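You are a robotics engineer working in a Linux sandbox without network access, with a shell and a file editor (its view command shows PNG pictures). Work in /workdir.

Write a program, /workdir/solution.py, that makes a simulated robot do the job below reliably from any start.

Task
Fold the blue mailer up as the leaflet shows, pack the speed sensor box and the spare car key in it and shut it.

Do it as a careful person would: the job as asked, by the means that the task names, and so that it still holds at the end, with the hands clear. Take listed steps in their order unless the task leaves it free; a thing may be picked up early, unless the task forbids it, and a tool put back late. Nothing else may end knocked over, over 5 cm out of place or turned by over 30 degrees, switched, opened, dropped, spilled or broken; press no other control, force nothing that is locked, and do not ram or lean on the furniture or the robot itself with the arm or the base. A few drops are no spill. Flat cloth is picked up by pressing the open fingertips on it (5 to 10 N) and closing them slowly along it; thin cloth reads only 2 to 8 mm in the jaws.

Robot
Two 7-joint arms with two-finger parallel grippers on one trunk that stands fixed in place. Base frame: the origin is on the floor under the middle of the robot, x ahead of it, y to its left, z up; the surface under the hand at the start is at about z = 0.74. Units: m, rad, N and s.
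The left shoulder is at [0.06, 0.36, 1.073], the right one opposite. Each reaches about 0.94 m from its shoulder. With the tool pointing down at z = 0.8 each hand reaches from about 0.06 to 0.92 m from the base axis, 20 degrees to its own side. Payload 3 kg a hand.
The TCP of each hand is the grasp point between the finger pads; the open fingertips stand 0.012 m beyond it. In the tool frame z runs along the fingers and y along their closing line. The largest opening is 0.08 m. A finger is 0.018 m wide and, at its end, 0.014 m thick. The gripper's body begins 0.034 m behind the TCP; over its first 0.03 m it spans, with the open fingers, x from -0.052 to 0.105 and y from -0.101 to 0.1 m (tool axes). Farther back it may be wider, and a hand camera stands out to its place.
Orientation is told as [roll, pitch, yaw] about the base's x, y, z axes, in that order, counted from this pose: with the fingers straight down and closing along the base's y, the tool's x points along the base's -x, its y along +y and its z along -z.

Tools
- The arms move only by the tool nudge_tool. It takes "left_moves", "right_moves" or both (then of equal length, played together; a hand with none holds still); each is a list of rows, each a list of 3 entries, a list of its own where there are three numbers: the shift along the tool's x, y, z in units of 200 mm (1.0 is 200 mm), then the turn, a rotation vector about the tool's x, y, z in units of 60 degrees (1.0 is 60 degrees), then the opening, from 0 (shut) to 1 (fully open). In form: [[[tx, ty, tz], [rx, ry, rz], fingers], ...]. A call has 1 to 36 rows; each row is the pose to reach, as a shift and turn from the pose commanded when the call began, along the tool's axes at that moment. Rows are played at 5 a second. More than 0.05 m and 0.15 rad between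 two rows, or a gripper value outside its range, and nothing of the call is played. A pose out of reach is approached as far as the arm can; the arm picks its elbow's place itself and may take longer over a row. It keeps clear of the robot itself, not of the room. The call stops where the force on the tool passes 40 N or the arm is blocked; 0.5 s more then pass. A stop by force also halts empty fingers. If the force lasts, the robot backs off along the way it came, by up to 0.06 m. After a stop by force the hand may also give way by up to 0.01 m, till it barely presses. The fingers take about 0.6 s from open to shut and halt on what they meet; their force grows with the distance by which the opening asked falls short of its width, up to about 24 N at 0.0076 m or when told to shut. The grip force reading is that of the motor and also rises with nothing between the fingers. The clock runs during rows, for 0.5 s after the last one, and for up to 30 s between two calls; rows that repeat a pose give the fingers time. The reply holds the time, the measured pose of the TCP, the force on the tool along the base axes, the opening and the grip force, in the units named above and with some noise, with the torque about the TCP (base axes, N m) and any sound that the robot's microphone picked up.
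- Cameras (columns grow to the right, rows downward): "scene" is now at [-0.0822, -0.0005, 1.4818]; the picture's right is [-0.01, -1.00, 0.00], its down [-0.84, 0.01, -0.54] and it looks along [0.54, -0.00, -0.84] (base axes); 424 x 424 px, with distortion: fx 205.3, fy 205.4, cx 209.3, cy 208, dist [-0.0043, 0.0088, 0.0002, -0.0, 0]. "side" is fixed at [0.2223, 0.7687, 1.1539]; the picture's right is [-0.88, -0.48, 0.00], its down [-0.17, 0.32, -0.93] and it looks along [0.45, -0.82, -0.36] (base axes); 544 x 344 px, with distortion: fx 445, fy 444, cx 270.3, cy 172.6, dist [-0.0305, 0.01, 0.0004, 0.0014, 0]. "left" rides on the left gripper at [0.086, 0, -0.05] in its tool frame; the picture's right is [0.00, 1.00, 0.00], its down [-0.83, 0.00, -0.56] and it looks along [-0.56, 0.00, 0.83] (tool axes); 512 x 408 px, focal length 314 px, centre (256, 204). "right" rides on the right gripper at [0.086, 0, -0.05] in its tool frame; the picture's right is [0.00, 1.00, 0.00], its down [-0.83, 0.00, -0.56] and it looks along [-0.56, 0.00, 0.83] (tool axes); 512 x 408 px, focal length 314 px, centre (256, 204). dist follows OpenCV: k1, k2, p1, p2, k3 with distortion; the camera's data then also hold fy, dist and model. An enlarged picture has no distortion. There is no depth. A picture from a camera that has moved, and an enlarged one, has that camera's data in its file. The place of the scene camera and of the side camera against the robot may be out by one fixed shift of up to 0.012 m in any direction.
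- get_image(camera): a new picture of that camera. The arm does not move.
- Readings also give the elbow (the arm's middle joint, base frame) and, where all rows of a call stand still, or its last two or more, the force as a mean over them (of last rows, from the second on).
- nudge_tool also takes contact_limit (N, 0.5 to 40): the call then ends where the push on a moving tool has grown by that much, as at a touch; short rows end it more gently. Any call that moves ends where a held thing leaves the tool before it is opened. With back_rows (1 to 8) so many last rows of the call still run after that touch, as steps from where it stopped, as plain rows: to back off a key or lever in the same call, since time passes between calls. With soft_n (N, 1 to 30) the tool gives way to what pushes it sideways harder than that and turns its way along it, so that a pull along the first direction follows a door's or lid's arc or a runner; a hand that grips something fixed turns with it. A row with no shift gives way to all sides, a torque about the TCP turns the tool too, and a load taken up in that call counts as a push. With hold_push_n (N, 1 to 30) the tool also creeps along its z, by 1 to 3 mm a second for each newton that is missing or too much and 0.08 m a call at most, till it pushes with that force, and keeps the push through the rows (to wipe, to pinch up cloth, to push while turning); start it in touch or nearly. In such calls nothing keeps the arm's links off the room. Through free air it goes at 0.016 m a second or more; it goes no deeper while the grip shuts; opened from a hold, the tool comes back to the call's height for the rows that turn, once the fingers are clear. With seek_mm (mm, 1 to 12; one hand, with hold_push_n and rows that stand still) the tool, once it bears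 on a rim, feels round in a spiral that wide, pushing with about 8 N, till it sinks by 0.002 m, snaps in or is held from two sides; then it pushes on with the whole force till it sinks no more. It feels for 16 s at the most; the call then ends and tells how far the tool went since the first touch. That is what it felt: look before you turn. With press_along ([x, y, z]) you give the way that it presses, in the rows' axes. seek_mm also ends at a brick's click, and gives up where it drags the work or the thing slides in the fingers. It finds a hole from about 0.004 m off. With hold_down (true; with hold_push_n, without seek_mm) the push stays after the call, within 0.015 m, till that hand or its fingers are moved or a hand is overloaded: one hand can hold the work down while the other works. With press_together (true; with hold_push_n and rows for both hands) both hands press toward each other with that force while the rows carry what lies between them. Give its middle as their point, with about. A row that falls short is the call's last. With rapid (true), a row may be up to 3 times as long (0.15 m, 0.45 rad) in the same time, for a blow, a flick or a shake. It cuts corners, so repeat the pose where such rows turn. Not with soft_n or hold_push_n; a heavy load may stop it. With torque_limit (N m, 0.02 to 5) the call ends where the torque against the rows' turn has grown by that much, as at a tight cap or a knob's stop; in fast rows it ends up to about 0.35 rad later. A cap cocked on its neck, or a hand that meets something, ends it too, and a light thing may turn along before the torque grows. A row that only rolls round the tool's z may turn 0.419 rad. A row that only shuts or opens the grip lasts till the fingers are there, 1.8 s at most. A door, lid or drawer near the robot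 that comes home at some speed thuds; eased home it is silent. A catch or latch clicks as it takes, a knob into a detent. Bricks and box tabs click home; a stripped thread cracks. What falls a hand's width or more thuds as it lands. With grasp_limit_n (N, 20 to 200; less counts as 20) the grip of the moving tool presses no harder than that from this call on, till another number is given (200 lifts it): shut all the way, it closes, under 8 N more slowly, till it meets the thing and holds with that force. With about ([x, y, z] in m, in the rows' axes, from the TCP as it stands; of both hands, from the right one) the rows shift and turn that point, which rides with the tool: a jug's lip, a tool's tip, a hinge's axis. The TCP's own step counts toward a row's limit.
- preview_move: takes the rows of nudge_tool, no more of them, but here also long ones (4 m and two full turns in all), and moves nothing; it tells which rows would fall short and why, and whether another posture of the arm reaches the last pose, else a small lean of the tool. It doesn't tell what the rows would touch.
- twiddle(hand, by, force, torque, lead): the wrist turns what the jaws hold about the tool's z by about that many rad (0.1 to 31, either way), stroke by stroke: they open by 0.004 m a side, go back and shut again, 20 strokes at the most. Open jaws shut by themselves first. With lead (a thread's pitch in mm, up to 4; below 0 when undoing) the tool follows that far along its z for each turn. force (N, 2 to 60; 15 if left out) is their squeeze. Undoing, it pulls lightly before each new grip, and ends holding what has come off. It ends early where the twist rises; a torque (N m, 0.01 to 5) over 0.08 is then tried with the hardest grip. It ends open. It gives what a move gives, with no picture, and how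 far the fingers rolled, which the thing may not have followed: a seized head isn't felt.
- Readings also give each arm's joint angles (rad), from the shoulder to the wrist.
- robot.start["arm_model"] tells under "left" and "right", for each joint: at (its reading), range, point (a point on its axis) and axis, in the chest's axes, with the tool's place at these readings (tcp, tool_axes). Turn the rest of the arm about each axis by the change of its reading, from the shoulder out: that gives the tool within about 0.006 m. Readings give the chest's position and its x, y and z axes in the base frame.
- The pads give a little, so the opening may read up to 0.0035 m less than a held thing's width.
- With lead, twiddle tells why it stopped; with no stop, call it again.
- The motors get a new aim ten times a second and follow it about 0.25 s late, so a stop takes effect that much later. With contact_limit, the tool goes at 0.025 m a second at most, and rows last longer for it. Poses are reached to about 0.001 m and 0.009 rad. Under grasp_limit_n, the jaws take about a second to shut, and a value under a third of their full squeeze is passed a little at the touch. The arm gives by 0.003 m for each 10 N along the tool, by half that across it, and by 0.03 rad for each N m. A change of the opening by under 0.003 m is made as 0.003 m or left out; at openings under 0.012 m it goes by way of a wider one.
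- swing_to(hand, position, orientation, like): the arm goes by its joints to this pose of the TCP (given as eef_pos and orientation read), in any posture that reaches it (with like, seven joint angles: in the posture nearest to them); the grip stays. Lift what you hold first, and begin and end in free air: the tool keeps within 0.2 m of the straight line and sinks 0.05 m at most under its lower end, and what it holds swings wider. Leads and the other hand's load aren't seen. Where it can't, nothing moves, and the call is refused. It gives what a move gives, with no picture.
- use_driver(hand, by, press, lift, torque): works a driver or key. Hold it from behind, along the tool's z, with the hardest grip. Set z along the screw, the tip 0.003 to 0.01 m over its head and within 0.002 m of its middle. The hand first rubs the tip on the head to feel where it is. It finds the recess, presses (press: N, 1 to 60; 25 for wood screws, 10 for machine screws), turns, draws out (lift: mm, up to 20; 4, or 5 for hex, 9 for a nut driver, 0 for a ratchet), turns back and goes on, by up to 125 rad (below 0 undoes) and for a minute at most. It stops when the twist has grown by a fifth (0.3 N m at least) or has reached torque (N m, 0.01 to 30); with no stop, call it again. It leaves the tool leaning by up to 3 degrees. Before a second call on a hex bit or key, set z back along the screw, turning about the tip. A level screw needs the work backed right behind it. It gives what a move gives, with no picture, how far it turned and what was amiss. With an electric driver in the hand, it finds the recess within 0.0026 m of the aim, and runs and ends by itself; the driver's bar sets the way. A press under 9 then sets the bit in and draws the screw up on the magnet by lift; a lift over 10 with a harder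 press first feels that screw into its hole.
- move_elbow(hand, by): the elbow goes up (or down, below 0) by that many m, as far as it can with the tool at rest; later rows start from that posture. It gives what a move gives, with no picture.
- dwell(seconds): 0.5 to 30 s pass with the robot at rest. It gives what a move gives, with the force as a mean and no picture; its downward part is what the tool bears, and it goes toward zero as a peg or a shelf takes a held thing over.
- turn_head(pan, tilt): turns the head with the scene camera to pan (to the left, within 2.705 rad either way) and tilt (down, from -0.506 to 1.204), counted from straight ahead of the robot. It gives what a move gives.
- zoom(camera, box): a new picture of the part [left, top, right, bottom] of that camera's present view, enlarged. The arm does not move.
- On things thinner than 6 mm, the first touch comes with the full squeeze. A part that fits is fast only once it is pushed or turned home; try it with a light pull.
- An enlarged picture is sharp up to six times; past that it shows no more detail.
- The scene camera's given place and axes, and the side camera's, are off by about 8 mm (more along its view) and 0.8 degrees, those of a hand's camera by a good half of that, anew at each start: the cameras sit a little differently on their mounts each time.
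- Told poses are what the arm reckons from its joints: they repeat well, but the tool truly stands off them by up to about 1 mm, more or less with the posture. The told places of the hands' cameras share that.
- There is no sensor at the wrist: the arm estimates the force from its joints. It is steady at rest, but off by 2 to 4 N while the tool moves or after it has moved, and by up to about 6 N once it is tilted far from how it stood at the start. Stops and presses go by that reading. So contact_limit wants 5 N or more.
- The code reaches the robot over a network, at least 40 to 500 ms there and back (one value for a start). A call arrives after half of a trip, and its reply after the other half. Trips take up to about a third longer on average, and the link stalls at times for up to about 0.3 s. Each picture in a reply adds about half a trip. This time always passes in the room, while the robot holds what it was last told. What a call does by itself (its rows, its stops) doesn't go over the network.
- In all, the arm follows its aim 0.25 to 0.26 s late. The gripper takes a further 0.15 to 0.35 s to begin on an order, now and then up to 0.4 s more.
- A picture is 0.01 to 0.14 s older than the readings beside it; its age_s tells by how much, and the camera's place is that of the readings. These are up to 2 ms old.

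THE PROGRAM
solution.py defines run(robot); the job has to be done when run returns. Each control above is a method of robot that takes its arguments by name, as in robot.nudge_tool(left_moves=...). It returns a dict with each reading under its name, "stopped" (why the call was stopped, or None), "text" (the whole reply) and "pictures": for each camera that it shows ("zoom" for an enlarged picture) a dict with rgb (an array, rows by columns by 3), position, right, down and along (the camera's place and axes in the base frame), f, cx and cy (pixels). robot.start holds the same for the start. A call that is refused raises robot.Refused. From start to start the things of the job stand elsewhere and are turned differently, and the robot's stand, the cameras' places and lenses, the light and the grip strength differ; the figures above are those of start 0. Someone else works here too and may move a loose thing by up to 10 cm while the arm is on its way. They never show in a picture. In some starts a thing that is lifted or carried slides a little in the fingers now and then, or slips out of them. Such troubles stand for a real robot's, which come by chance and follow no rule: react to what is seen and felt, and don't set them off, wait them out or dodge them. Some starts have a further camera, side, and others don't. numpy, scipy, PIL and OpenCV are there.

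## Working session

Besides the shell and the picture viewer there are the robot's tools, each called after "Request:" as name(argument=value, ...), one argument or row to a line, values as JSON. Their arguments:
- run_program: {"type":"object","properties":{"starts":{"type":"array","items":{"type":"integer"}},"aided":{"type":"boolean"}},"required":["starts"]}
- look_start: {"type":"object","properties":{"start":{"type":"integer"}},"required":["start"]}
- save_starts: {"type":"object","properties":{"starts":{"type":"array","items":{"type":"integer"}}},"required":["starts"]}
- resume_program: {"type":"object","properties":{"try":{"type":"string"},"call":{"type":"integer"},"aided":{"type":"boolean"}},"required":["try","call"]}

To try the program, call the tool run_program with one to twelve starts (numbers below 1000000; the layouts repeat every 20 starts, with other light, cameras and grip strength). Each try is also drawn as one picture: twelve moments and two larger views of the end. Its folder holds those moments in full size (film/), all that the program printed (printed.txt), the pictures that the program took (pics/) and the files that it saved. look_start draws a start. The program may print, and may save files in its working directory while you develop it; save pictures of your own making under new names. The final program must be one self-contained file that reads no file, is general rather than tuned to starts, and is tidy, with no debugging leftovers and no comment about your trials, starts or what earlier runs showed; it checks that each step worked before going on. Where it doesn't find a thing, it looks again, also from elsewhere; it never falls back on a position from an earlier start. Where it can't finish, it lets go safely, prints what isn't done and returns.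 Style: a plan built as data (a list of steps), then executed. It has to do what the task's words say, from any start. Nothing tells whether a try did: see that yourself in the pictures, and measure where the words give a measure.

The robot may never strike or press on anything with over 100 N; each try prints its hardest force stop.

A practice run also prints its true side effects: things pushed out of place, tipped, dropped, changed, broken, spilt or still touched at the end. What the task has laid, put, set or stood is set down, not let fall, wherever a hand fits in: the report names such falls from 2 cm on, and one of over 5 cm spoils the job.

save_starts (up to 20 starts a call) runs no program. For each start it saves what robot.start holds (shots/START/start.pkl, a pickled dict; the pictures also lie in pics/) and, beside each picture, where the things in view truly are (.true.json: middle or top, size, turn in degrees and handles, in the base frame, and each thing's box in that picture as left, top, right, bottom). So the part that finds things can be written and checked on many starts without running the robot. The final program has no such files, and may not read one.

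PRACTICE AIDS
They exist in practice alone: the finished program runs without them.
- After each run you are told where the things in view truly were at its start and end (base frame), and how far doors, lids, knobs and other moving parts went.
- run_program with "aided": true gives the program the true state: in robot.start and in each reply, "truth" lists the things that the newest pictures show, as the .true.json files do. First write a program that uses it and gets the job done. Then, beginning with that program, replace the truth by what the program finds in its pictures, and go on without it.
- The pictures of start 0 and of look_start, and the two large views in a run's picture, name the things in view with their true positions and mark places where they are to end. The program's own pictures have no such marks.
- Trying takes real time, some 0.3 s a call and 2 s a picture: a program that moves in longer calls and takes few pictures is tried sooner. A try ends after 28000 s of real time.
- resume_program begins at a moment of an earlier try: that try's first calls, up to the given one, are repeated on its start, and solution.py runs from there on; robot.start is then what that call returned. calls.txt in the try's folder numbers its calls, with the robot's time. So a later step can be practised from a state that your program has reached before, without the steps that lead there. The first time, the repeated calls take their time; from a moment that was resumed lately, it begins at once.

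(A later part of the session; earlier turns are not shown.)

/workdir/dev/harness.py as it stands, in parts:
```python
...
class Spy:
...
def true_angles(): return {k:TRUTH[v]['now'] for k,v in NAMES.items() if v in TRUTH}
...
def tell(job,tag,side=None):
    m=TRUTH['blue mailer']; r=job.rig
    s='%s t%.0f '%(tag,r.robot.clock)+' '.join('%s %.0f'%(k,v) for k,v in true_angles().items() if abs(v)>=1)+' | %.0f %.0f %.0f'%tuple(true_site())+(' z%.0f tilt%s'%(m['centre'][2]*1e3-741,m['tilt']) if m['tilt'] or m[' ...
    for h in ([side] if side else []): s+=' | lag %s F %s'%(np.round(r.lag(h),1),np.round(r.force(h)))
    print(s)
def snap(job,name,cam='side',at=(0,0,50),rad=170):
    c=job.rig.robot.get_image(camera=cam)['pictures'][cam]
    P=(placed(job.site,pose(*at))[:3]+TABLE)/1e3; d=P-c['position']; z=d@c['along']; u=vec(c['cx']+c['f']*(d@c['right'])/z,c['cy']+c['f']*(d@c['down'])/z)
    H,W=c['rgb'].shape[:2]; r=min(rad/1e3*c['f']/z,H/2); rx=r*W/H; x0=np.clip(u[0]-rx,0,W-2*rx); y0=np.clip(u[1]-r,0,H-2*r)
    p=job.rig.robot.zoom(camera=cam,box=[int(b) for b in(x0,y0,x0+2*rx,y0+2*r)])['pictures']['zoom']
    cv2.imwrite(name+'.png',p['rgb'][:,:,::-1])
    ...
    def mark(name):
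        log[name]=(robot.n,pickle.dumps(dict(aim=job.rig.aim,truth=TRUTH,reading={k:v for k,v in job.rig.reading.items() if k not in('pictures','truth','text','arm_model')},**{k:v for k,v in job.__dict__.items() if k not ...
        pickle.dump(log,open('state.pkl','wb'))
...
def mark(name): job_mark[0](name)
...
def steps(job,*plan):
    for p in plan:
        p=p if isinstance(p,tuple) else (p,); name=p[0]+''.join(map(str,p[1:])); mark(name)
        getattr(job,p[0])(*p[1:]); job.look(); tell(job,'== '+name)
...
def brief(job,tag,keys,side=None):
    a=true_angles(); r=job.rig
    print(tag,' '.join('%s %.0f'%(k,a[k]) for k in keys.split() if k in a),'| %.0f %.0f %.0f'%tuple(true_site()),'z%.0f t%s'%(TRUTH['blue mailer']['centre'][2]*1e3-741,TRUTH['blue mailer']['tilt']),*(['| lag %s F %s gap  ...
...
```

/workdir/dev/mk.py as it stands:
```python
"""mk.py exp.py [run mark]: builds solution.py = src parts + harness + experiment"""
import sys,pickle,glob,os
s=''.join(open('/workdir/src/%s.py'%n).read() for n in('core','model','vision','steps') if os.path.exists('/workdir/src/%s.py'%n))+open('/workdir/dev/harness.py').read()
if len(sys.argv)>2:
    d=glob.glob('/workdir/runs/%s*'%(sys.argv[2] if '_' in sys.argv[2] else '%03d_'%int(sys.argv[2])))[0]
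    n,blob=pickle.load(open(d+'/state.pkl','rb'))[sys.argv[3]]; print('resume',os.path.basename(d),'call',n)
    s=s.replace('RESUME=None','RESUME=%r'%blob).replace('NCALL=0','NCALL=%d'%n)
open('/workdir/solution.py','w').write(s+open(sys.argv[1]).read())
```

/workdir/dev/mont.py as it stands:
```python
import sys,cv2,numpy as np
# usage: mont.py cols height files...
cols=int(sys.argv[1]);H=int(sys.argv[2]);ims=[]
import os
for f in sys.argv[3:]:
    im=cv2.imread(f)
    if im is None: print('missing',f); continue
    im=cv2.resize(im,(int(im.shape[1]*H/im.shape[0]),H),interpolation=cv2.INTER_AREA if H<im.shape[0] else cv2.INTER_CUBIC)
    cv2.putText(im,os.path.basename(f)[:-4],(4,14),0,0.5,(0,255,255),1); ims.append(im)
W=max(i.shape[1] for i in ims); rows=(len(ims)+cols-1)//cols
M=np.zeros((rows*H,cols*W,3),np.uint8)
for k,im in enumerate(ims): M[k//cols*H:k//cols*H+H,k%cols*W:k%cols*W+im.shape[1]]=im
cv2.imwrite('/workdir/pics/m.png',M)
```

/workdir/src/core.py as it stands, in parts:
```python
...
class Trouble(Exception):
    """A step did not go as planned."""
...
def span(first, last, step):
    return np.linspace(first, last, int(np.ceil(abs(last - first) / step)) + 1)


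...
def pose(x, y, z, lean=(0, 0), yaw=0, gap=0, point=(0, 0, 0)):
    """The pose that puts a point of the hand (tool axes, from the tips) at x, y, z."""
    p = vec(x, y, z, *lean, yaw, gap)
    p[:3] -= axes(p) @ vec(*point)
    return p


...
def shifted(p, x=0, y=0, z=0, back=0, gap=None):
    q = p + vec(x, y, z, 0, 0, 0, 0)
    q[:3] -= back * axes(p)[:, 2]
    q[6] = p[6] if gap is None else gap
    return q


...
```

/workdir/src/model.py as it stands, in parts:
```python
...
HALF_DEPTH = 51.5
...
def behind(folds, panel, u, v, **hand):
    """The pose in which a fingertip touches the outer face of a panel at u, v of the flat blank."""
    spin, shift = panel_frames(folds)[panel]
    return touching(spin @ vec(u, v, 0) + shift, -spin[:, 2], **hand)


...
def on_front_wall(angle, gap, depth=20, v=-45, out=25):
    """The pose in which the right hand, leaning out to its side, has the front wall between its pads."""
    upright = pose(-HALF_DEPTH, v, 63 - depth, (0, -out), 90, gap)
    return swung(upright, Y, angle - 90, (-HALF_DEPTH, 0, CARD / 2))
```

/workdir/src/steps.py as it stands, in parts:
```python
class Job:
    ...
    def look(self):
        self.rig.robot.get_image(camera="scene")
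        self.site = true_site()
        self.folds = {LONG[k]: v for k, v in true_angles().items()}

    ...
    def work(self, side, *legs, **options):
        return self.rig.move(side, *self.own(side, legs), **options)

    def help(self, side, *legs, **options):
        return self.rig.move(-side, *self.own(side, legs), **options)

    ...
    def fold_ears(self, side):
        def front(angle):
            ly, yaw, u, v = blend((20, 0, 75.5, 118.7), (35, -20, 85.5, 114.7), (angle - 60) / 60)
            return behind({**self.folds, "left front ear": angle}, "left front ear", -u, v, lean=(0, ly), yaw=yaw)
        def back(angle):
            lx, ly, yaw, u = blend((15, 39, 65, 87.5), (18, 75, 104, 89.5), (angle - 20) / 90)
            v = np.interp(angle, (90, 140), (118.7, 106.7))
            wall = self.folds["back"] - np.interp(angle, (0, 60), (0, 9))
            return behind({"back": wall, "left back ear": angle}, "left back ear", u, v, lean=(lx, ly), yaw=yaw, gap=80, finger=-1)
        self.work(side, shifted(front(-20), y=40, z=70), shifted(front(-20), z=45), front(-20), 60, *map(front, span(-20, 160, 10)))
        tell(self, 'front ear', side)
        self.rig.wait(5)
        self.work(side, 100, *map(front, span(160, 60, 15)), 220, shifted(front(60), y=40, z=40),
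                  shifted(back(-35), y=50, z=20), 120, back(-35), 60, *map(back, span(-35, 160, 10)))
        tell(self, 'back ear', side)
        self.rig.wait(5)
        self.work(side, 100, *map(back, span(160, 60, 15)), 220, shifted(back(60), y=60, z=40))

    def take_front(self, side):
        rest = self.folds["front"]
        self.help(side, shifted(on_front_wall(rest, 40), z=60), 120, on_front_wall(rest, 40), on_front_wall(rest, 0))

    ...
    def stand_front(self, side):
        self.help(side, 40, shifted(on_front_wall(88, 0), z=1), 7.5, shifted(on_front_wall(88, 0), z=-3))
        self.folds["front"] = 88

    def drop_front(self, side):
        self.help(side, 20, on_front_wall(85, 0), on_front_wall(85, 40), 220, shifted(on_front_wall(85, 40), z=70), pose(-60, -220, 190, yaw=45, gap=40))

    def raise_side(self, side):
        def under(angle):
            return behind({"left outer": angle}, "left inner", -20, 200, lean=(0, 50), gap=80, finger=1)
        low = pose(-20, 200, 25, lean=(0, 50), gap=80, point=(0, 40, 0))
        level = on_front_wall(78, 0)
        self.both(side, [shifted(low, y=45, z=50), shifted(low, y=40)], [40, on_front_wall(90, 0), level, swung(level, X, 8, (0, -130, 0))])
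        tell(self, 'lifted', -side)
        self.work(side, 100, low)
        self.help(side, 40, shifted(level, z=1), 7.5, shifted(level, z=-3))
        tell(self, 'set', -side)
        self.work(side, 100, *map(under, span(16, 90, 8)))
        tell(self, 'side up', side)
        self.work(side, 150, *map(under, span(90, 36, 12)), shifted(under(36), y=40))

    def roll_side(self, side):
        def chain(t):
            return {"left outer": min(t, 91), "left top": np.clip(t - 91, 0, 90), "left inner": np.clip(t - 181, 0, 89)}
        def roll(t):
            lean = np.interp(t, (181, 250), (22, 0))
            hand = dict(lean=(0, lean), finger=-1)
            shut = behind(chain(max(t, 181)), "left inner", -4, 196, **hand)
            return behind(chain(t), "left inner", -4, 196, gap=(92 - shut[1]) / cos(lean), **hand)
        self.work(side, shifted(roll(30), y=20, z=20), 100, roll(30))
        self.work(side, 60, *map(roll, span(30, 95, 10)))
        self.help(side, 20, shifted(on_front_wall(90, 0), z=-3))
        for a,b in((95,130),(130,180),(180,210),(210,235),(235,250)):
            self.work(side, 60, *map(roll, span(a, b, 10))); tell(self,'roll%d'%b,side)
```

Request:
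resume_program(
  try="035_start17",
  call=50,
  aided=true,
)

```text
start 17: the program ran to its end; ended at 212 s after 42 calls; force stops 0; side effects: pp mailer front is still touched; picture: runs/038_start17/film.png
truly, at the start (base frame, m): blue mailer middle [0.588, 0.063, 0.741], turned -89.0 degrees; speed sensor box middle [0.503, 0.408, 0.75], turned 7.0 degrees; blue mailer inside top [0.592, 0.063, 0.743], turned -89.0 degrees; spare car key middle [0.597, -0.227, 0.748], turned -106.0 degrees; blue mailer right inner wall middle [0.59, -0.123, 0.741], turned to -0.0 degrees (shut 90.0, open 0.0); blue mailer right wall top middle [0.589, -0.09, 0.741], turned to -0.0 degrees (shut 90.0, open 0.0); blue mailer right outer wall middle [0.589, -0.056, 0.741], turned to -0.0 degrees (shut 90.0, open 0.0); blue mailer right front ear middle [0.508, -0.046, 0.741], turned to -0.0 degrees (shut 90.0, open 0.0); blue mailer right back ear middle [0.669, -0.044, 0.741], turned to 0.0 degrees (shut 90.0, open 0.0); blue mailer left inner wall middle [0.585, 0.248, 0.741], turned to -0.0 degrees (shut 90.0, open 0.0); blue mailer front wall middle [0.506, 0.062, 0.741], turned to 0.0 degrees (shut 90.0, open 0.0); blue mailer left wall top middle [0.586, 0.215, 0.741], turned to -0.0 degrees (shut 90.0, open 0.0); blue mailer right lid wing middle [0.751, -0.035, 0.741], turned to 0.0 degrees (shut 90.0, open 0.0); blue mailer back wall middle [0.67, 0.064, 0.741], turned to -0.0 degrees (shut 90.0, open 0.0); blue mailer left outer wall middle [0.586, 0.182, 0.741], turned to -0.0 degrees (shut 90.0, open 0.0); blue mailer left front ear middle [0.506, 0.169, 0.741], turned to -0.0 degrees (shut 90.0, open 0.0)
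truly, at the end (base frame, m): blue mailer middle [0.571, 0.001, 0.742], turned -90.0 degrees; speed sensor box middle [0.503, 0.408, 0.75], turned 7.0 degrees; blue mailer inside top [0.575, 0.001, 0.743], turned -90.0 degrees; spare car key middle [0.622, -0.237, 0.748], turned -128.0 degrees; blue mailer front wall middle [0.52, 0.001, 0.772], turned to 89.4 degrees (shut 90.0, open 0.0); blue mailer right front ear middle [0.519, -0.106, 0.771], turned to -0.1 degrees (shut 90.0, open 0.0); blue mailer right outer wall middle [0.571, -0.118, 0.742], turned to 0.7 degrees (shut 90.0, open 0.0); blue mailer back wall middle [0.625, 0.001, 0.772], turned to 85.5 degrees (shut 90.0, open 0.0); blue mailer right wall top middle [0.571, -0.152, 0.743], turned to 1.2 degrees (shut 90.0, open 0.0); blue mailer right back ear middle [0.63, -0.106, 0.77], turned to -13.7 degrees (shut 90.0, open 0.0); blue mailer left lid wing middle [0.632, 0.1, 0.852], turned to -1.1 degrees (shut 90.0, open 0.0); blue mailer right lid wing middle [0.631, -0.098, 0.853], turned to 0.0 degrees (shut 90.0, open 0.0); blue mailer lid middle [0.632, 0.001, 0.852], turned to 0.0 degrees (shut 90.0, open 0.0); blue mailer left front ear middle [0.542, 0.086, 0.771], turned to 89.0 degrees (shut 90.0, open 0.0); blue mailer left wall top middle [0.572, 0.126, 0.793], turned to 55.0 degrees (shut 90.0, open 0.0); blue mailer left inner wall middle [0.572, 0.096, 0.802], turned to 61.7 degrees (shut 90.0, open 0.0)
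truly, parts that move: blue mailer right inner wall turns from 90 (shut) to 0 (open) degrees: -0 at the start, -0 to 0.3 on the way, 0.3 at the end; blue mailer right wall top turns from 90 (shut) to 0 (open) degrees: -0 at the start, -0.3 to 3.4 on the way, 1.2 at the end; blue mailer right outer wall turns from 90 (shut) to 0 (open) degrees: -0 at the start, -0 to 2.7 on the way, 0.7 at the end; blue mailer right front ear turns from 90 (shut) to 0 (open) degrees: -0 at the start, -0.1 to -0 on the way, -0.1 at the end; blue mailer right back ear turns from 90 (shut) to 0 (open) degrees: 0 at the start, -36.9 to 0 on the way, -13.7 at the end; blue mailer left inner wall turns from 90 (shut) to 0 (open) degrees: -0 at the start, -0 to 111.1 on the way, 61.7 at the end; blue mailer front wall turns from 90 (shut) to 0 (open) degrees: 0 at the start, 0 to 89.8 on the way, 89.4 at the end; blue mailer left wall top turns from 90 (shut) to 0 (open) degrees: -0 at the start, -0 to 98.8 on the way, 55 at the end
 lag [-0.8 -0.3 -0.1] F [-0. -2. -2.]
set t172 front 78 back 87 flap -1 fearL 92 bearL 87 wingL -1 outerL 10 topL 5 innerL 4 bearR -14 topR 1 | 570 1 0 | lag [-0.2 -0.2  2.9] F [-3. -0.  8.]
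side up t176 front 78 back 87 flap -1 fearL 92 bearL 87 wingL -1 outerL 83 topL 7 innerL 6 bearR -14 topR 1 | 570 1 0 | lag [-0.8  1.  -0.1] F [-3.  0.  0.]
== raise_side1 t178 front 78 back 86 flap -1 fearL 92 bearL 87 wingL -1 outerL 39 topL 1 innerL 1 bearR -14 topR 1 | 570 1 0
roll130 t187 front 90 back 86 flap -1 fearL 92 bearL 91 wingL -1 outerL 90 topL 27 innerL 13 bearR -14 topR 1 | 571 0 0 | lag [ 0.1  1.  -0.5] F [ 1.  3. -0.]
roll180 t189 front 90 back 86 flap -1 fearL 92 bearL 91 wingL -1 outerL 90 topL 80 innerL 11 bearR -14 topR 1 | 571 0 0 | lag [ 0.1  0.6 -0.3] F [-1.  0.  2.]
roll210 t191 front 90 back 86 flap -1 fearL 92 bearL 90 wingL -1 outerL 90 topL 99 innerL 18 bearR -14 topR 1 | 571 0 0 | lag [-0.2  0.5  0.9] F [-0.  0.  3.]
roll235 t193 front 90 back 86 flap -1 fearL 92 bearL 90 wingL -1 outerL 90 topL 99 innerL 44 bearR -14 topR 1 | 571 1 0 | lag [-0.4  0.7  0.5] F [ 1. -2.  0.]
roll250 t194 front 90 back 86 flap -1 fearL 92 bearL 90 wingL -1 outerL 90 topL 99 innerL 59 bearR -14 topR 1 | 571 1 0 | lag [-0.1  0.3  0.3] F [ 0. -2.  0.]
== roll_side1 t194 front 90 back 86 flap -1 fearL 92 bearL 90 wingL -1 outerL 90 topL 99 innerL 59 bearR -14 topR 1 | 571 1 0
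pinch20 front 90 back 86 lid 0 fearL 89 bearL 89 outerL 89 topL 90 innerL 75 | 571 2 0 z0 t0 | lag [-0.5  0.8  0.8] F [ 1. -2.  3.] gap 19.9
pinch16 front 90 back 86 lid 0 fearL 89 bearL 89 outerL 89 topL 77 innerL 94 | 571 1 0 z0 t0 | lag [-0.2  0.1  0.9] F [-0.  0.  2.] gap 16.1
pinch12 front 90 back 86 lid 0 fearL 90 bearL 89 outerL 90 topL 70 innerL 106 | 571 1 0 z1 t0 | lag [ 0.2 -0.3  0.5] F [-1. -1. -0.] gap 11.5
pinch0 front 90 back 86 lid 0 fearL 90 bearL 90 outerL 90 topL 69 innerL 111 | 571 1 0 z1 t0 | lag [-0.5  0.   0.8] F [ 0.  1. -1.] gap 9.1
down front 90 back 86 lid 0 fearL 90 bearL 90 outerL 90 topL 69 innerL 111 | 571 1 0 z1 t0 | lag [-0.5 -0.3  8.7] F [-6.  5. 18.] gap 9.1
open front 90 back 86 lid 0 fearL 89 bearL 89 outerL 88 topL 69 innerL 83 | 571 1 0 z1 t0 | lag [ 0.1 -0.2  0.2] F [0. 0. 0.] gap 40.3
off t210 front 89 back 86 flap -1 fearL 89 bearL 89 wingL -1 outerL 88 topL 55 innerL 62 bearR -14 topR 1 | 571 1 0 | lag [ 0.7 -1.2  0.4] F [ 0.  0. -3.]
marks {'fold_ears1': 53, 'upright': 60, 'raise_side1': 63, 'roll_side1': 69, 'pinch': 78, 'press': 84, 'end': 92}
```

```bash
cd /workdir && cat runs/038_start17/printed.txt | head -12; python3 dev/mont.py 3 408 runs/002_start17/c_left.png runs/002_start17/d_left.png runs/002_start17/e_left.png; cat runs/038_start17/calls.txt | tail -20
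```

```text
start t122 front 88 back 85 bearL -17 bearR -17 | 570 1 0
front ear t129 front 88 back 85 fearL 159 bearL -17 bearR -17 | 571 1 0 | lag [ 0.6 -0.2  0.4] F [-1. -1. -1.]
back ear t146 front 88 back 73 fearL 92 bearL 151 wingL -1 bearR -14 | 571 -1 -1 | lag [ 0.6  0.5 -0.1] F [-2.  2.  2.]
== fold_ears1 t155 front 88 back 72 fearL 92 bearL 87 wingL -1 bearR -14 | 570 0 0
push front 88 back 91 lid 0 fearL 92 bearL 87 outerL 0 topL 0 innerL 0 | 570 0 0 z1 t0 | lag [ 0.6  0.5 -0.3] F [-2.  1. -0.] gap 0.0
free front 88 back 88 lid 0 fearL 92 bearL 87 outerL 0 topL 0 innerL 0 | 570 1 0 z1 t0 | lag [ 0.   0.6 -0.7] F [ 0. -0.  1.] gap 79.8
lifted t169 front 78 back 87 flap -1 fearL 92 bearL 87 wingL -1 bearR -14 outerR 3 topR 3 | 569 0 0 z19 tilt8 | lag [-0.8 -0.3 -0.1] F [-0. -2. -2.]
set t172 front 78 back 87 flap -1 fearL 92 bearL 87 wingL -1 outerL 10 topL 5 innerL 4 bearR -14 topR 1 | 570 1 0 | lag [-0.2 -0.2  2.9] F [-3. -0.  8.]
side up t176 front 78 back 87 flap -1 fearL 92 bearL 87 wingL -1 outerL 83 topL 7 innerL 6 bearR -14 topR 1 | 570 1 0 | lag [-0.8  1.  -0.1] F [-3.  0.  0.]
== raise_side1 t178 front 78 back 86 flap -1 fearL 92 bearL 87 wingL -1 outerL 39 topL 1 innerL 1 bearR -14 topR 1 | 570 1 0
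roll130 t187 front 90 back 86 flap -1 fearL 92 bearL 91 wingL -1 outerL 90 topL 27 innerL 13 bearR -14 topR 1 | 571 0 0 | lag [ 0.1  1.  -0.5] F [ 1.  3. -0.]
roll180 t189 front 90 back 86 flap -1 fearL 92 bearL 91 wingL -1 outerL 90 topL 80 innerL 11 bearR -14 topR 1 | 571 0 0 | lag [ 0.1  0.6 -0.3] F [-1.  0.  2.]
73 187.0 s nudge_tool
74 189.0 s nudge_tool
75 191.0 s nudge_tool
76 192.7 s nudge_tool
77 194.5 s nudge_tool
78 194.7 s get_image
79 196.5 s nudge_tool
80 198.6 s nudge_tool
81 199.9 s nudge_tool
82 201.1 s nudge_tool
83 202.4 s nudge_tool
84 204.1 s nudge_tool
85 205.6 s nudge_tool
86 206.9 s nudge_tool
87 210.0 s nudge_tool
88 210.2 s get_image
89 210.5 s get_image
90 210.9 s zoom
91 211.2 s get_image
92 211.5 s zoom
```

View /workdir/pics/m.png

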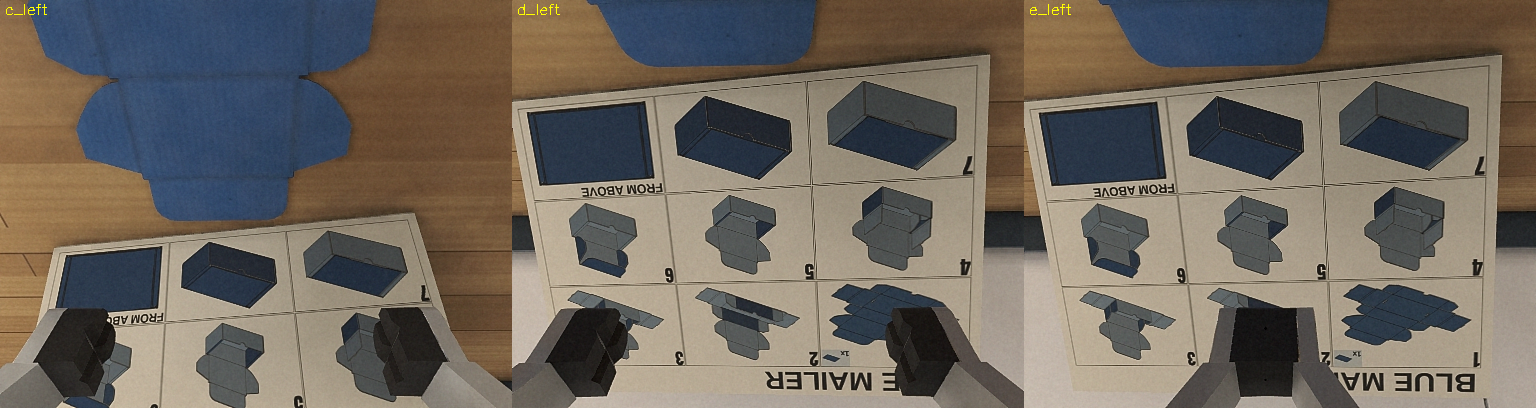

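```bash
cd /workdir
cat > dev/x8.py <<'E'
def test(job):
    rig=job.rig; job.look(); s=1
    # camera looks along (-0.56,0,0.83) tool from (86,0,-50)
    job.work(s,pose(60,110,60,lean=(-34,0),gap=80)); job.look()
    snap(job,'slot','left',at=(0,82,3),rad=32)
    job.work(s,pose(60,200,60,lean=(-34,0),gap=80))
    snap(job,'tab','left',at=(0,214,3),rad=32)
    job.work(s,pose(0,230,25,lean=(0,50),yaw=-90,gap=80))
    snap(job,'tab2','left',at=(0,214,3),rad=32)
    snap(job,'slot2','left',at=(0,82,3),rad=45)
E
python3 dev/mk.py dev/x8.py
```

```text
(no output)
```

Request:
run_program(
  starts=[17],
  aided=true,
)

```text
start 17: the program ran to its end; ended at 13 s after 14 calls; force stops 0; side effects: none; picture: runs/039_start17/film.png
truly, at the start (base frame, m): blue mailer middle [0.588, 0.063, 0.741], turned -89.0 degrees; speed sensor box middle [0.503, 0.408, 0.75], turned 7.0 degrees; blue mailer inside top [0.592, 0.063, 0.743], turned -89.0 degrees; spare car key middle [0.597, -0.227, 0.748], turned -106.0 degrees; blue mailer right inner wall middle [0.59, -0.123, 0.741], turned to -0.0 degrees (shut 90.0, open 0.0); blue mailer right wall top middle [0.589, -0.09, 0.741], turned to -0.0 degrees (shut 90.0, open 0.0); blue mailer right outer wall middle [0.589, -0.056, 0.741], turned to -0.0 degrees (shut 90.0, open 0.0); blue mailer right front ear middle [0.508, -0.046, 0.741], turned to -0.0 degrees (shut 90.0, open 0.0); blue mailer right back ear middle [0.669, -0.044, 0.741], turned to 0.0 degrees (shut 90.0, open 0.0); blue mailer left inner wall middle [0.585, 0.248, 0.741], turned to -0.0 degrees (shut 90.0, open 0.0); blue mailer front wall middle [0.506, 0.062, 0.741], turned to 0.0 degrees (shut 90.0, open 0.0);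 blue mailer left wall top middle [0.586, 0.215, 0.741], turned to -0.0 degrees (shut 90.0, open 0.0); blue mailer right lid wing middle [0.751, -0.035, 0.741], turned to 0.0 degrees (shut 90.0, open 0.0); blue mailer back wall middle [0.67, 0.064, 0.741], turned to -0.0 degrees (shut 90.0, open 0.0); blue mailer left outer wall middle [0.586, 0.182, 0.741], turned to -0.0 degrees (shut 90.0, open 0.0); blue mailer left front ear middle [0.506, 0.169, 0.741], turned to -0.0 degrees (shut 90.0, open 0.0)
truly, at the end (base frame, m): blue mailer middle [0.588, 0.063, 0.741], turned -89.0 degrees; speed sensor box middle [0.487, 0.411, 0.75], turned 8.0 degrees; blue mailer inside top [0.592, 0.063, 0.743], turned -89.0 degrees; spare car key middle [0.597, -0.227, 0.748], turned -106.0 degrees; blue mailer left inner wall middle [0.585, 0.248, 0.741], turned to -0.0 degrees (shut 90.0, open 0.0); blue mailer left wall top middle [0.586, 0.215, 0.741], turned to -0.0 degrees (shut 90.0, open 0.0); blue mailer left outer wall middle [0.586, 0.182, 0.741], turned to -0.0 degrees (shut 90.0, open 0.0); blue mailer left front ear middle [0.506, 0.169, 0.741], turned to -0.0 degrees (shut 90.0, open 0.0); blue mailer left back ear middle [0.667, 0.171, 0.741], turned to 0.0 degrees (shut 90.0, open 0.0); blue mailer left lid wing middle [0.749, 0.164, 0.741], turned to 0.0 degrees (shut 90.0, open 0.0); blue mailer right inner wall middle [0.59, -0.123, 0.741], turned to -0.0 degrees (shut 90.0, open 0.0); blue mailer right wall top middle [0.589, -0.09, 0.741], turned to -0.0 degrees (shut 90.0, open 0.0); blue mailer front wall middle [0.506, 0.062, 0.741], turned to 0.0 degrees (shut 90.0, open 0.0); blue mailer back wall middle [0.67, 0.064, 0.741], turned to -0.0 degrees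 (shut 90.0, open 0.0); blue mailer right outer wall middle [0.589, -0.056, 0.741], turned to -0.0 degrees (shut 90.0, open 0.0); blue mailer right front ear middle [0.508, -0.046, 0.741], turned to -0.0 degrees (shut 90.0, open 0.0)
truly, parts that move: blue mailer right inner wall turns from 90 (shut) to 0 (open) degrees: -0 at the start, -0 to -0 on the way, -0 at the end; blue mailer right wall top turns from 90 (shut) to 0 (open) degrees: -0 at the start, -0 to -0 on the way, -0 at the end; blue mailer right outer wall turns from 90 (shut) to 0 (open) degrees: -0 at the start, -0 to -0 on the way, -0 at the end; blue mailer right front ear turns from 90 (shut) to 0 (open) degrees: -0 at the start, -0 to -0 on the way, -0 at the end; blue mailer right back ear turns from 90 (shut) to 0 (open) degrees: 0 at the start, 0 to 0 on the way, 0 at the end; blue mailer left inner wall turns from 90 (shut) to 0 (open) degrees: -0 at the start, -0 to -0 on the way, -0 at the end; blue mailer front wall turns from 90 (shut) to 0 (open) degrees: 0 at the start, 0 to 0 on the way, 0 at the end; blue mailer left wall top turns from 90 (shut) to 0 (open) degrees: -0 at the start, -0 to -0 on the way, -0 at the end
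marks {'end': 14}
```

```bash
cd /workdir && python3 dev/mont.py 2 408 runs/039_start17/{slot,tab,tab2,slot2}.png
```

```text
(no output)
```

View /workdir/pics/m.png

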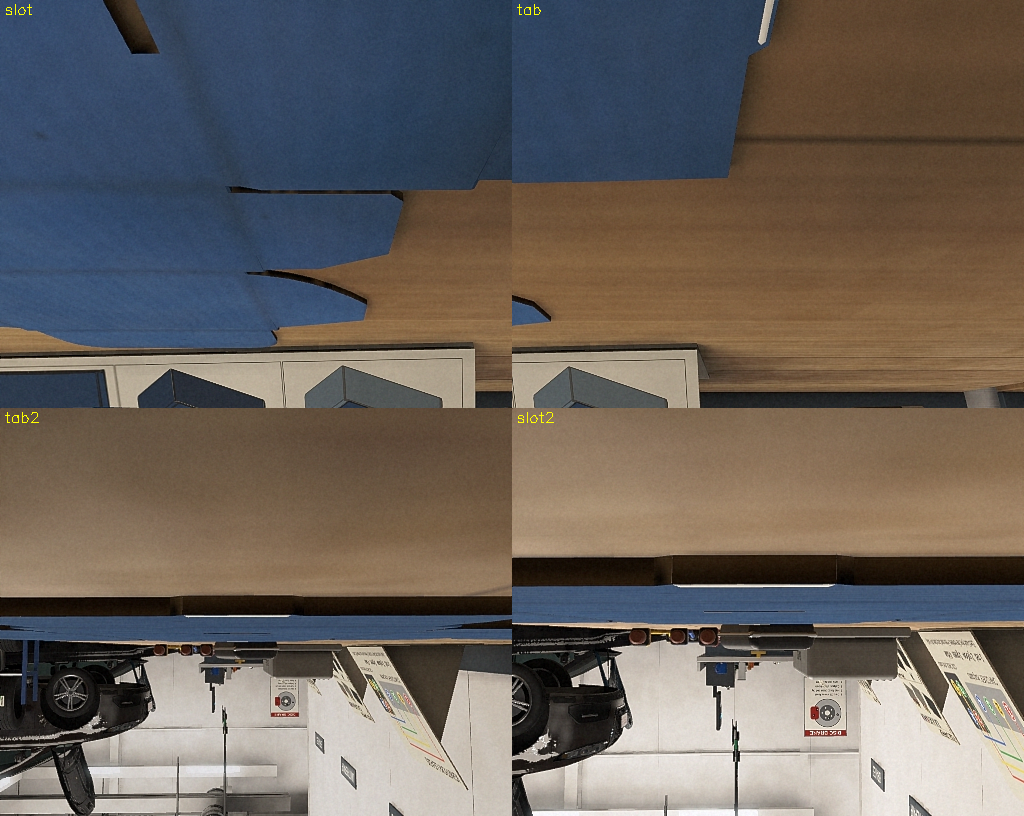

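```bash
cd /workdir && cat > dev/x9.py <<'E'
def test(job):
    rig=job.rig; job.look(); K='front back lid fearL bearL outerL topL innerL'; s=1
    job.work(s,30,pose(-4,80,24,gap=20)); brief(job,'g20',K,s)
    job.work(s,10,pose(-4,80,18,gap=20)); brief(job,'z18',K,s)
    job.work(s,10,pose(-4,80,15,gap=20)); brief(job,'z15',K,s)
    for g in(16,12,0):
        p=pose(-4,90-max(g,9.5)/2,15,gap=g)
        job.work(s,30,p,p); brief(job,'pinch%d'%g,K,s)
    mark('press')
    job.work(s,30,pose(-4,85,17,gap=0),pose(-4,85,17,gap=30),pose(-4,85,25,gap=30)); brief(job,'open',K,s)
    job.work(s,100,pose(-4,85,100,gap=40),220,pose(0,200,160,gap=40)); job.look(); tell(job,'off',s); snap(job,'b'); snap(job,'c','scene')
E
python3 dev/mk.py dev/x9.py 38 pinch
```

```text
resume 038_start17 call 78
```

Request:
resume_program(
  try="038_start17",
  call=78,
  aided=true,
)

```text
start 17: the program ran to its end; ended at 211 s after 15 calls; force stops 0; side effects: pp mailer front is still touched; picture: runs/040_start17/film.png
truly, at the start (base frame, m): blue mailer middle [0.588, 0.063, 0.741], turned -89.0 degrees; speed sensor box middle [0.503, 0.408, 0.75], turned 7.0 degrees; blue mailer inside top [0.592, 0.063, 0.743], turned -89.0 degrees; spare car key middle [0.597, -0.227, 0.748], turned -106.0 degrees; blue mailer right inner wall middle [0.59, -0.123, 0.741], turned to -0.0 degrees (shut 90.0, open 0.0); blue mailer right wall top middle [0.589, -0.09, 0.741], turned to -0.0 degrees (shut 90.0, open 0.0); blue mailer right outer wall middle [0.589, -0.056, 0.741], turned to -0.0 degrees (shut 90.0, open 0.0); blue mailer right front ear middle [0.508, -0.046, 0.741], turned to -0.0 degrees (shut 90.0, open 0.0); blue mailer right back ear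 middle [0.669, -0.044, 0.741], turned to 0.0 degrees (shut 90.0, open 0.0); blue mailer left inner wall middle [0.585, 0.248, 0.741], turned to -0.0 degrees (shut 90.0, open 0.0); blue mailer front wall middle [0.506, 0.062, 0.741], turned to 0.0 degrees (shut 90.0, open 0.0); blue mailer left wall top middle [0.586, 0.215, 0.741], turned to -0.0 degrees (shut 90.0, open 0.0); blue mailer right lid wing middle [0.751, -0.035, 0.741], turned to 0.0 degrees (shut 90.0, open 0.0); blue mailer back wall middle [0.67, 0.064, 0.741], turned to -0.0 degrees (shut 90.0, open 0.0); blue mailer left outer wall middle [0.586, 0.182, 0.741], turned to -0.0 degrees (shut 90.0, open 0.0); blue mailer left front ear middle [0.506, 0.169, 0.741], turned to -0.0 degrees (shut 90.0, open 0.0)
truly, at the end (base frame, m): blue mailer middle [0.571, 0.001, 0.742], turned -90.0 degrees; speed sensor box middle [0.503, 0.408, 0.75], turned 7.0 degrees; blue mailer inside top [0.575, 0.001, 0.743], turned -90.0 degrees; spare car key middle [0.622, -0.237, 0.748], turned -128.0 degrees; blue mailer front wall middle [0.52, 0.002, 0.772], turned to 89.5 degrees (shut 90.0, open 0.0); blue mailer right front ear middle [0.519, -0.106, 0.771], turned to -0.1 degrees (shut 90.0, open 0.0); blue mailer right outer wall middle [0.571, -0.118, 0.743], turned to 0.7 degrees (shut 90.0, open 0.0); blue mailer back wall middle [0.625, 0.001, 0.772], turned to 85.4 degrees (shut 90.0, open 0.0); blue mailer right wall top middle [0.571, -0.151, 0.743], turned to 1.2 degrees (shut 90.0, open 0.0); blue mailer right back ear middle [0.63, -0.105, 0.771], turned to -13.7 degrees (shut 90.0, open 0.0); blue mailer left lid wing middle [0.632, 0.101, 0.852], turned to -1.1 degrees (shut 90.0, open 0.0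); blue mailer right lid wing middle [0.631, -0.098, 0.853], turned to 0.0 degrees (shut 90.0, open 0.0); blue mailer lid middle [0.632, 0.002, 0.852], turned to 0.0 degrees (shut 90.0, open 0.0); blue mailer left front ear middle [0.542, 0.087, 0.771], turned to 89.1 degrees (shut 90.0, open 0.0); blue mailer left wall top middle [0.572, 0.127, 0.793], turned to 56.8 degrees (shut 90.0, open 0.0); blue mailer left inner wall middle [0.572, 0.099, 0.808], turned to 46.2 degrees (shut 90.0, open 0.0)
truly, parts that move: blue mailer right inner wall turns from 90 (shut) to 0 (open) degrees: -0 at the start, -0 to 0.3 on the way, 0.3 at the end; blue mailer right wall top turns from 90 (shut) to 0 (open) degrees: -0 at the start, -0.2 to 3.4 on the way, 1.2 at the end; blue mailer right outer wall turns from 90 (shut) to 0 (open) degrees: -0 at the start, -0 to 2.7 on the way, 0.7 at the end; blue mailer right front ear turns from 90 (shut) to 0 (open) degrees: -0 at the start, -0.1 to -0 on the way, -0.1 at the end; blue mailer right back ear turns from 90 (shut) to 0 (open) degrees: 0 at the start, -16.6 to 0 on the way, -13.7 at the end; blue mailer left inner wall turns from 90 (shut) to 0 (open) degrees: -0 at the start, -0 to 85 on the way, 46.2 at the end; blue mailer front wall turns from 90 (shut) to 0 (open) degrees: 0 at the start, 0 to 89.8 on the way, 89.5 at the end; blue mailer left wall top turns from 90 (shut) to 0 (open) degrees: -0 at the start, -0 to 98.8 on the way, 56.8 at the end
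g20 front 90 back 86 lid 0 fearL 89 bearL 89 outerL 89 topL 90 innerL 75 | 571 2 0 z0 t0 | lag [-0.3  0.5  1.1] F [ 0. -2.  3.] gap 20.3
z18 front 89 back 86 lid 0 fearL 90 bearL 89 outerL 89 topL 84 innerL 83 | 571 1 0 z0 t0 | lag [0.8 0.2 1.9] F [0. 1. 3.] gap 20.3
z15 front 90 back 86 lid 0 fearL 89 bearL 89 outerL 89 topL 84 innerL 83 | 571 1 0 z0 t0 | lag [0.8 0.  2.9] F [ 0. -0.  7.] gap 20.6
pinch16 front 90 back 86 lid 0 fearL 89 bearL 89 outerL 89 topL 83 innerL 84 | 571 1 0 z0 t0 | lag [ 0.9 -1.5  2.9] F [-0. -2.  7.] gap 19.9
pinch12 front 90 back 86 lid 0 fearL 89 bearL 89 outerL 89 topL 83 innerL 85 | 571 3 0 z0 t0 | lag [ 0.5 -2.3  3.1] F [-1. -4.  5.] gap 19.6
pinch0 front 89 back 86 lid 0 fearL 89 bearL 89 outerL 89 topL 83 innerL 85 | 571 3 0 z0 t0 | lag [ 0.5 -3.3  3.1] F [-1. -5.  5.] gap 19.2
open front 90 back 86 lid 0 fearL 89 bearL 89 outerL 89 topL 84 innerL 80 | 571 2 0 z1 t0 | lag [-0.5 -0.3 -0.2] F [ 1. -1. -1.] gap 30.4
off t210 front 90 back 85 flap -1 fearL 89 bearL 89 wingL -1 outerL 89 topL 57 innerL 46 bearR -14 topR 1 | 571 1 0 | lag [ 0.3 -0.3  0.5] F [-0.  2. -2.]
marks {'press': 86, 'end': 93}
```

```bash
cd /workdir && cat > dev/x9.py <<'E'
def test(job):
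    rig=job.rig; job.look(); K='outerL topL innerL'; s=1
    job.work(s,30,pose(-4,80,24,gap=20))
    for g in(12,11,10,9):
        p=pose(-4,90.5-g/2,23,gap=16); job.work(s,30,p,p)
        p=pose(-4,90.5-g/2,23,gap=g)
        job.work(s,30,p,p,p); brief(job,'pinch%d'%g,K,s); print('   ff',rig.reading['left_finger_force'])
        job.work(s,6,shifted(p,z=-8)); brief(job,' down',K,s)
        job.work(s,10,p); brief(job,' up',K,s)
        if true_angles()['topL']>80 and true_angles()['innerL']>85: break
    mark('press')
    job.work(s,30,pose(-4,85,23,gap=30),pose(-4,85,25,gap=30)); brief(job,'open',K,s)
    job.work(s,100,pose(-4,85,100,gap=40),220,pose(0,200,160,gap=40)); job.look(); tell(job,'off',s); snap(job,'b'); snap(job,'c','scene')
E
python3 dev/mk.py dev/x9.py 38 pinch
```

```text
resume 038_start17 call 78
```

Request:
resume_program(
  try="038_start17",
  call=78,
  aided=true,
)

```text
start 17: the program ran to its end; ended at 226 s after 23 calls; force stops 0; side effects: pp mailer front is still touched; picture: runs/041_start17/film.png
truly, at the start (base frame, m): blue mailer middle [0.588, 0.063, 0.741], turned -89.0 degrees; speed sensor box middle [0.503, 0.408, 0.75], turned 7.0 degrees; blue mailer inside top [0.592, 0.063, 0.743], turned -89.0 degrees; spare car key middle [0.597, -0.227, 0.748], turned -106.0 degrees; blue mailer right inner wall middle [0.59, -0.123, 0.741], turned to -0.0 degrees (shut 90.0, open 0.0); blue mailer right wall top middle [0.589, -0.09, 0.741], turned to -0.0 degrees (shut 90.0, open 0.0); blue mailer right outer wall middle [0.589, -0.056, 0.741], turned to -0.0 degrees (shut 90.0, open 0.0); blue mailer right front ear middle [0.508, -0.046, 0.741], turned to -0.0 degrees (shut 90.0, open 0.0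); blue mailer right back ear middle [0.669, -0.044, 0.741], turned to 0.0 degrees (shut 90.0, open 0.0); blue mailer left inner wall middle [0.585, 0.248, 0.741], turned to -0.0 degrees (shut 90.0, open 0.0); blue mailer front wall middle [0.506, 0.062, 0.741], turned to 0.0 degrees (shut 90.0, open 0.0); blue mailer left wall top middle [0.586, 0.215, 0.741], turned to -0.0 degrees (shut 90.0, open 0.0); blue mailer right lid wing middle [0.751, -0.035, 0.741], turned to 0.0 degrees (shut 90.0, open 0.0); blue mailer back wall middle [0.67, 0.064, 0.741], turned to -0.0 degrees (shut 90.0, open 0.0); blue mailer left outer wall middle [0.586, 0.182, 0.741], turned to -0.0 degrees (shut 90.0, open 0.0); blue mailer left front ear middle [0.506, 0.169, 0.741], turned to -0.0 degrees (shut 90.0, open 0.0)
truly, at the end (base frame, m): blue mailer middle [0.571, 0.001, 0.742], turned -90.0 degrees; speed sensor box middle [0.503, 0.408, 0.75], turned 7.0 degrees; blue mailer inside top [0.575, 0.001, 0.743], turned -90.0 degrees; spare car key middle [0.622, -0.237, 0.748], turned -128.0 degrees; blue mailer front wall middle [0.52, 0.002, 0.772], turned to 89.7 degrees (shut 90.0, open 0.0); blue mailer right front ear middle [0.519, -0.106, 0.771], turned to -0.1 degrees (shut 90.0, open 0.0); blue mailer right outer wall middle [0.571, -0.118, 0.742], turned to 0.7 degrees (shut 90.0, open 0.0); blue mailer back wall middle [0.623, 0.001, 0.772], turned to 88.6 degrees (shut 90.0, open 0.0); blue mailer right back ear middle [0.628, -0.106, 0.771], turned to -13.7 degrees (shut 90.0, open 0.0); blue mailer right wall top middle [0.571, -0.151, 0.743], turned to 1.2 degrees (shut 90.0, open 0.0); blue mailer left lid wing middle [0.626, 0.101, 0.852], turned to -1.1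 degrees (shut 90.0, open 0.0); blue mailer right lid wing middle [0.625, -0.098, 0.853], turned to 0.0 degrees (shut 90.0, open 0.0); blue mailer lid middle [0.625, 0.001, 0.853], turned to 0.0 degrees (shut 90.0, open 0.0); blue mailer left front ear middle [0.542, 0.087, 0.771], turned to 89.4 degrees (shut 90.0, open 0.0); blue mailer left inner wall middle [0.571, 0.083, 0.774], turned to 96.6 degrees (shut 90.0, open 0.0); blue mailer left wall top middle [0.571, 0.087, 0.803], turned to 82.6 degrees (shut 90.0, open 0.0)
truly, parts that move: blue mailer right inner wall turns from 90 (shut) to 0 (open) degrees: -0 at the start, -0 to -0 on the way, -0 at the end; blue mailer right wall top turns from 90 (shut) to 0 (open) degrees: -0 at the start, -0 to 1.2 on the way, 1.2 at the end; blue mailer right outer wall turns from 90 (shut) to 0 (open) degrees: -0 at the start, -0 to 0.7 on the way, 0.7 at the end; blue mailer right front ear turns from 90 (shut) to 0 (open) degrees: -0 at the start, -0.1 to -0 on the way, -0.1 at the end; blue mailer right back ear turns from 90 (shut) to 0 (open) degrees: 0 at the start, -13.7 to 0 on the way, -13.7 at the end; blue mailer left inner wall turns from 90 (shut) to 0 (open) degrees: -0 at the start, -0 to 108.1 on the way, 96.6 at the end; blue mailer front wall turns from 90 (shut) to 0 (open) degrees: 0 at the start, 0 to 89.7 on the way, 89.7 at the end; blue mailer left wall top turns from 90 (shut) to 0 (open) degrees: -0 at the start, -0 to 98.8 on the way, 82.6 at the end
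pinch12 outerL 90 topL 70 innerL 107 | 571 2 0 z1 t0 | lag [ 0.2  0.7 -0.2] F [ 0. -2. -2.] gap 12.3
   ff 0.2
 down outerL 90 topL 70 innerL 107 | 571 2 0 z1 t0 | lag [0.5 0.  4. ] F [-3.  2. 10.] gap 12.3
 up outerL 90 topL 70 innerL 107 | 571 2 0 z1 t0 | lag [0.8 0.1 0.4] F [ 2. -1. -2.] gap 12.3
pinch11 outerL 90 topL 70 innerL 107 | 571 2 0 z1 t0 | lag [ 0.8 -0.6  0.3] F [ 2. -1. -1.] gap 11.5
   ff 1.5
 down outerL 90 topL 72 innerL 108 | 571 2 0 z1 t0 | lag [0.8 0.3 4.3] F [-1.  1. 10.] gap 9.5
 up outerL 90 topL 72 innerL 108 | 571 2 0 z2 t1 | lag [ 0.7  0.7 -1. ] F [ 1. -0. -6.] gap 9.5
pinch10 outerL 90 topL 78 innerL 101 | 571 1 0 z1 t0 | lag [ 0.5 -0.4  0.1] F [ 0. -2. -2.] gap 10.5
   ff 0.4
 down outerL 90 topL 83 innerL 97 | 571 1 0 z0 t0 | lag [ 1.  -0.5  3.1] F [2. 0. 6.] gap 10.1
    heard: click
 up outerL 90 topL 83 innerL 97 | 571 2 0 z1 t0 | lag [-0.3 -0.2 -0.3] F [-0. -0. -1.] gap 10.5
open outerL 90 topL 83 innerL 97 | 571 2 0 z1 t0 | lag [-0.1  0.   0.5] F [ 0. -0. -1.] gap 30.4
off t224 front 90 back 89 flap -1 fearL 89 bearL 89 wingL -1 outerL 90 topL 83 innerL 97 bearR -14 topR 1 | 571 1 0 | lag [ 0.6 -1.4  0.3] F [ 1. -0. -0.]
marks {'press': 94, 'end': 101}
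```

```bash
cd /workdir
cat dev/x4.py dev/x3.py; grep -n "heard" -r runs/041_start17/printed.txt; ls runs
```

```text
def chain(t): return {'left outer':min(t,91),'left top':np.clip(t-91,0,90),'left inner':np.clip(t-181,0,89)}
def roll(t):
    lean=np.interp(t,(181,250),(22,0)); k=dict(lean=(0,lean),finger=-1)
    p=behind(chain(max(t,181)),'left inner',-4,196,gap=0,**k)
    gap=(92-p[1])/cos(lean)
    return behind(chain(t),'left inner',-4,196,gap=gap,**k)
def test(job):
    rig=job.rig; job.look(); s=-1; job.rest=78
    job.work(s,pose(20,260,130,lean=(0,40),gap=80))
    steps(job,('raise_side',s)); snap(job,'a')
    if job.folds['right outer']<20: return
    mark('roll')
    job.work(s,shifted(roll(30),y=20,z=20),100,roll(30))
    for a,b in((30,91),(91,130),(130,180),(180,210),(210,235),(235,250)):
        job.work(s,60,*map(roll,span(a,b,10))); tell(job,'roll%d'%b,s)
        if b in(130,210,250): snap(job,'r%d'%b)
    mark('pinch')
def test(job):
    rig=job.rig; job.look()
    job.release(-1,100)
    job.work(1,pose(0,260,200))
    job.look(); tell(job,'start')
    job.take_front(1); tell(job,'gripped',-1); print('gap',rig.gap(-1))
    job.carry(1,(570,0,0)); tell(job,'carried',-1)
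    job.stand_front(1); tell(job,'stood',-1); snap(job,'a')
    steps(job,('fold_ears',1)); snap(job,'b')
    job.work(1,pose(0,260,200))
    job.drop_front(1); job.look(); tell(job,'dropped')
    mark('swap')
    job.take_front(-1); tell(job,'gripped',1); job.stand_front(-1); tell(job,'stood',1)
    steps(job,('fold_ears',-1)); snap(job,'c','scene')
12:    heard: click
002_start17
003_start17
004_start17
005_start17
006_start17
007_start17
008_start17
009_start17
010_start17
011_start17
012_start17
013_start17
014_start17
015_start17
016_start17
017_start17
018_start17
019_start17
020_start17
021_start18
021_start3
021_start37
021_start6
022_start17
023_start17
024_start17
025_start17
026_start17
027_start17
028_start17
029_start17
030_start17
031_start17
032_start17
033_start17
034_start17
035_start17
036_start17
037_start15
037_start18
037_start3
037_start37
037_start6
038_start17
039_start17
040_start17
041_start17
```

```bash
cd /workdir && python3 - <<'E'
s=open('src/steps.py').read()
a=s.index("        for a,b in((95,130)")
s=s[:a]+'''        self.work(side, 60, *map(roll, span(95, 250, 10)))

    def lock_side(self, side):
        def pinch(gap, z=23):
            return pose(-4, 90.5 - gap / 2, z, gap=gap)
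        self.work(side, 30, pinch(20))
        for gap in (10, 10.4, 9.6, 10, 10.8, 9.2, 10):
            self.work(side, 30, pinch(16), pinch(16), *[pinch(gap)] * 4)
            text = self.rig.reading["text"]; g = self.rig.gap(side)
            self.work(side, 6, pinch(gap, 14))
            brief(self, 'pressed %.1f' % g, 'outer%s top%s inner%s' % (('L' if side > 0 else 'R',) * 3), side)
            clicked = "click" in text + self.rig.reading["text"]
            self.work(side, 15, pinch(gap))
            if clicked:
                break
        else:
            raise Trouble("the tab did not click into its slot")
        self.work(side, 30, pose(-4, 85, 23, gap=30), 120, pose(-4, 85, 90, gap=30), 220, pose(-20, 220, 170, gap=30))

    def stand_back(self, side):
        def over(angle):
            return behind({"back": angle}, "back", HALF_DEPTH + 150, 70, lean=(25, 25), yaw=-35)
        clear = pose(150, 230, 170, lean=(25, 25), yaw=-35)
        self.work(side, clear, over(64), 60, over(80), over(91), 30, over(85), 100, over(68), 220, clear,
                  pose(20, 260, 130, lean=(0, 40), gap=80))

    def swap(self, side):
        """The hand on this side is freed for work; the other one takes the front wall."""
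        self.help(side, pose(-40, -240, 190, yaw=45, gap=40))
        self.drop_front(-side)
        self.look()
        self.take_front(side)
        self.stand_front(side)
'''
s=s.replace("        tell(self, 'front ear', side)\n","").replace("        tell(self, 'back ear', side)\n","").replace("        tell(self, 'lifted', -side)\n","").replace("        tell(self, 'set', -side)\n","")
s=s.replace("level = on_front_wall(78, 0)","level = on_front_wall(88, 0)").replace("[40, on_front_wall(90, 0), level, swung","[40, level, swung")
open('src/steps.py','w').write(s)
E
cat > dev/x10.py <<'E'
def test(job):
    rig=job.rig; job.look()
    steps(job,('swap',-1),('fold_ears',-1),('stand_back',-1),('raise_side',-1),('roll_side',-1),('lock_side',-1))
    snap(job,'a','scene')
    steps(job,('swap',1),('raise_side',1),('roll_side',1),('lock_side',1))
    snap(job,'b'); snap(job,'c','scene')
E
python3 dev/mk.py dev/x10.py 38 upright
```

```text
resume 038_start17 call 60
```

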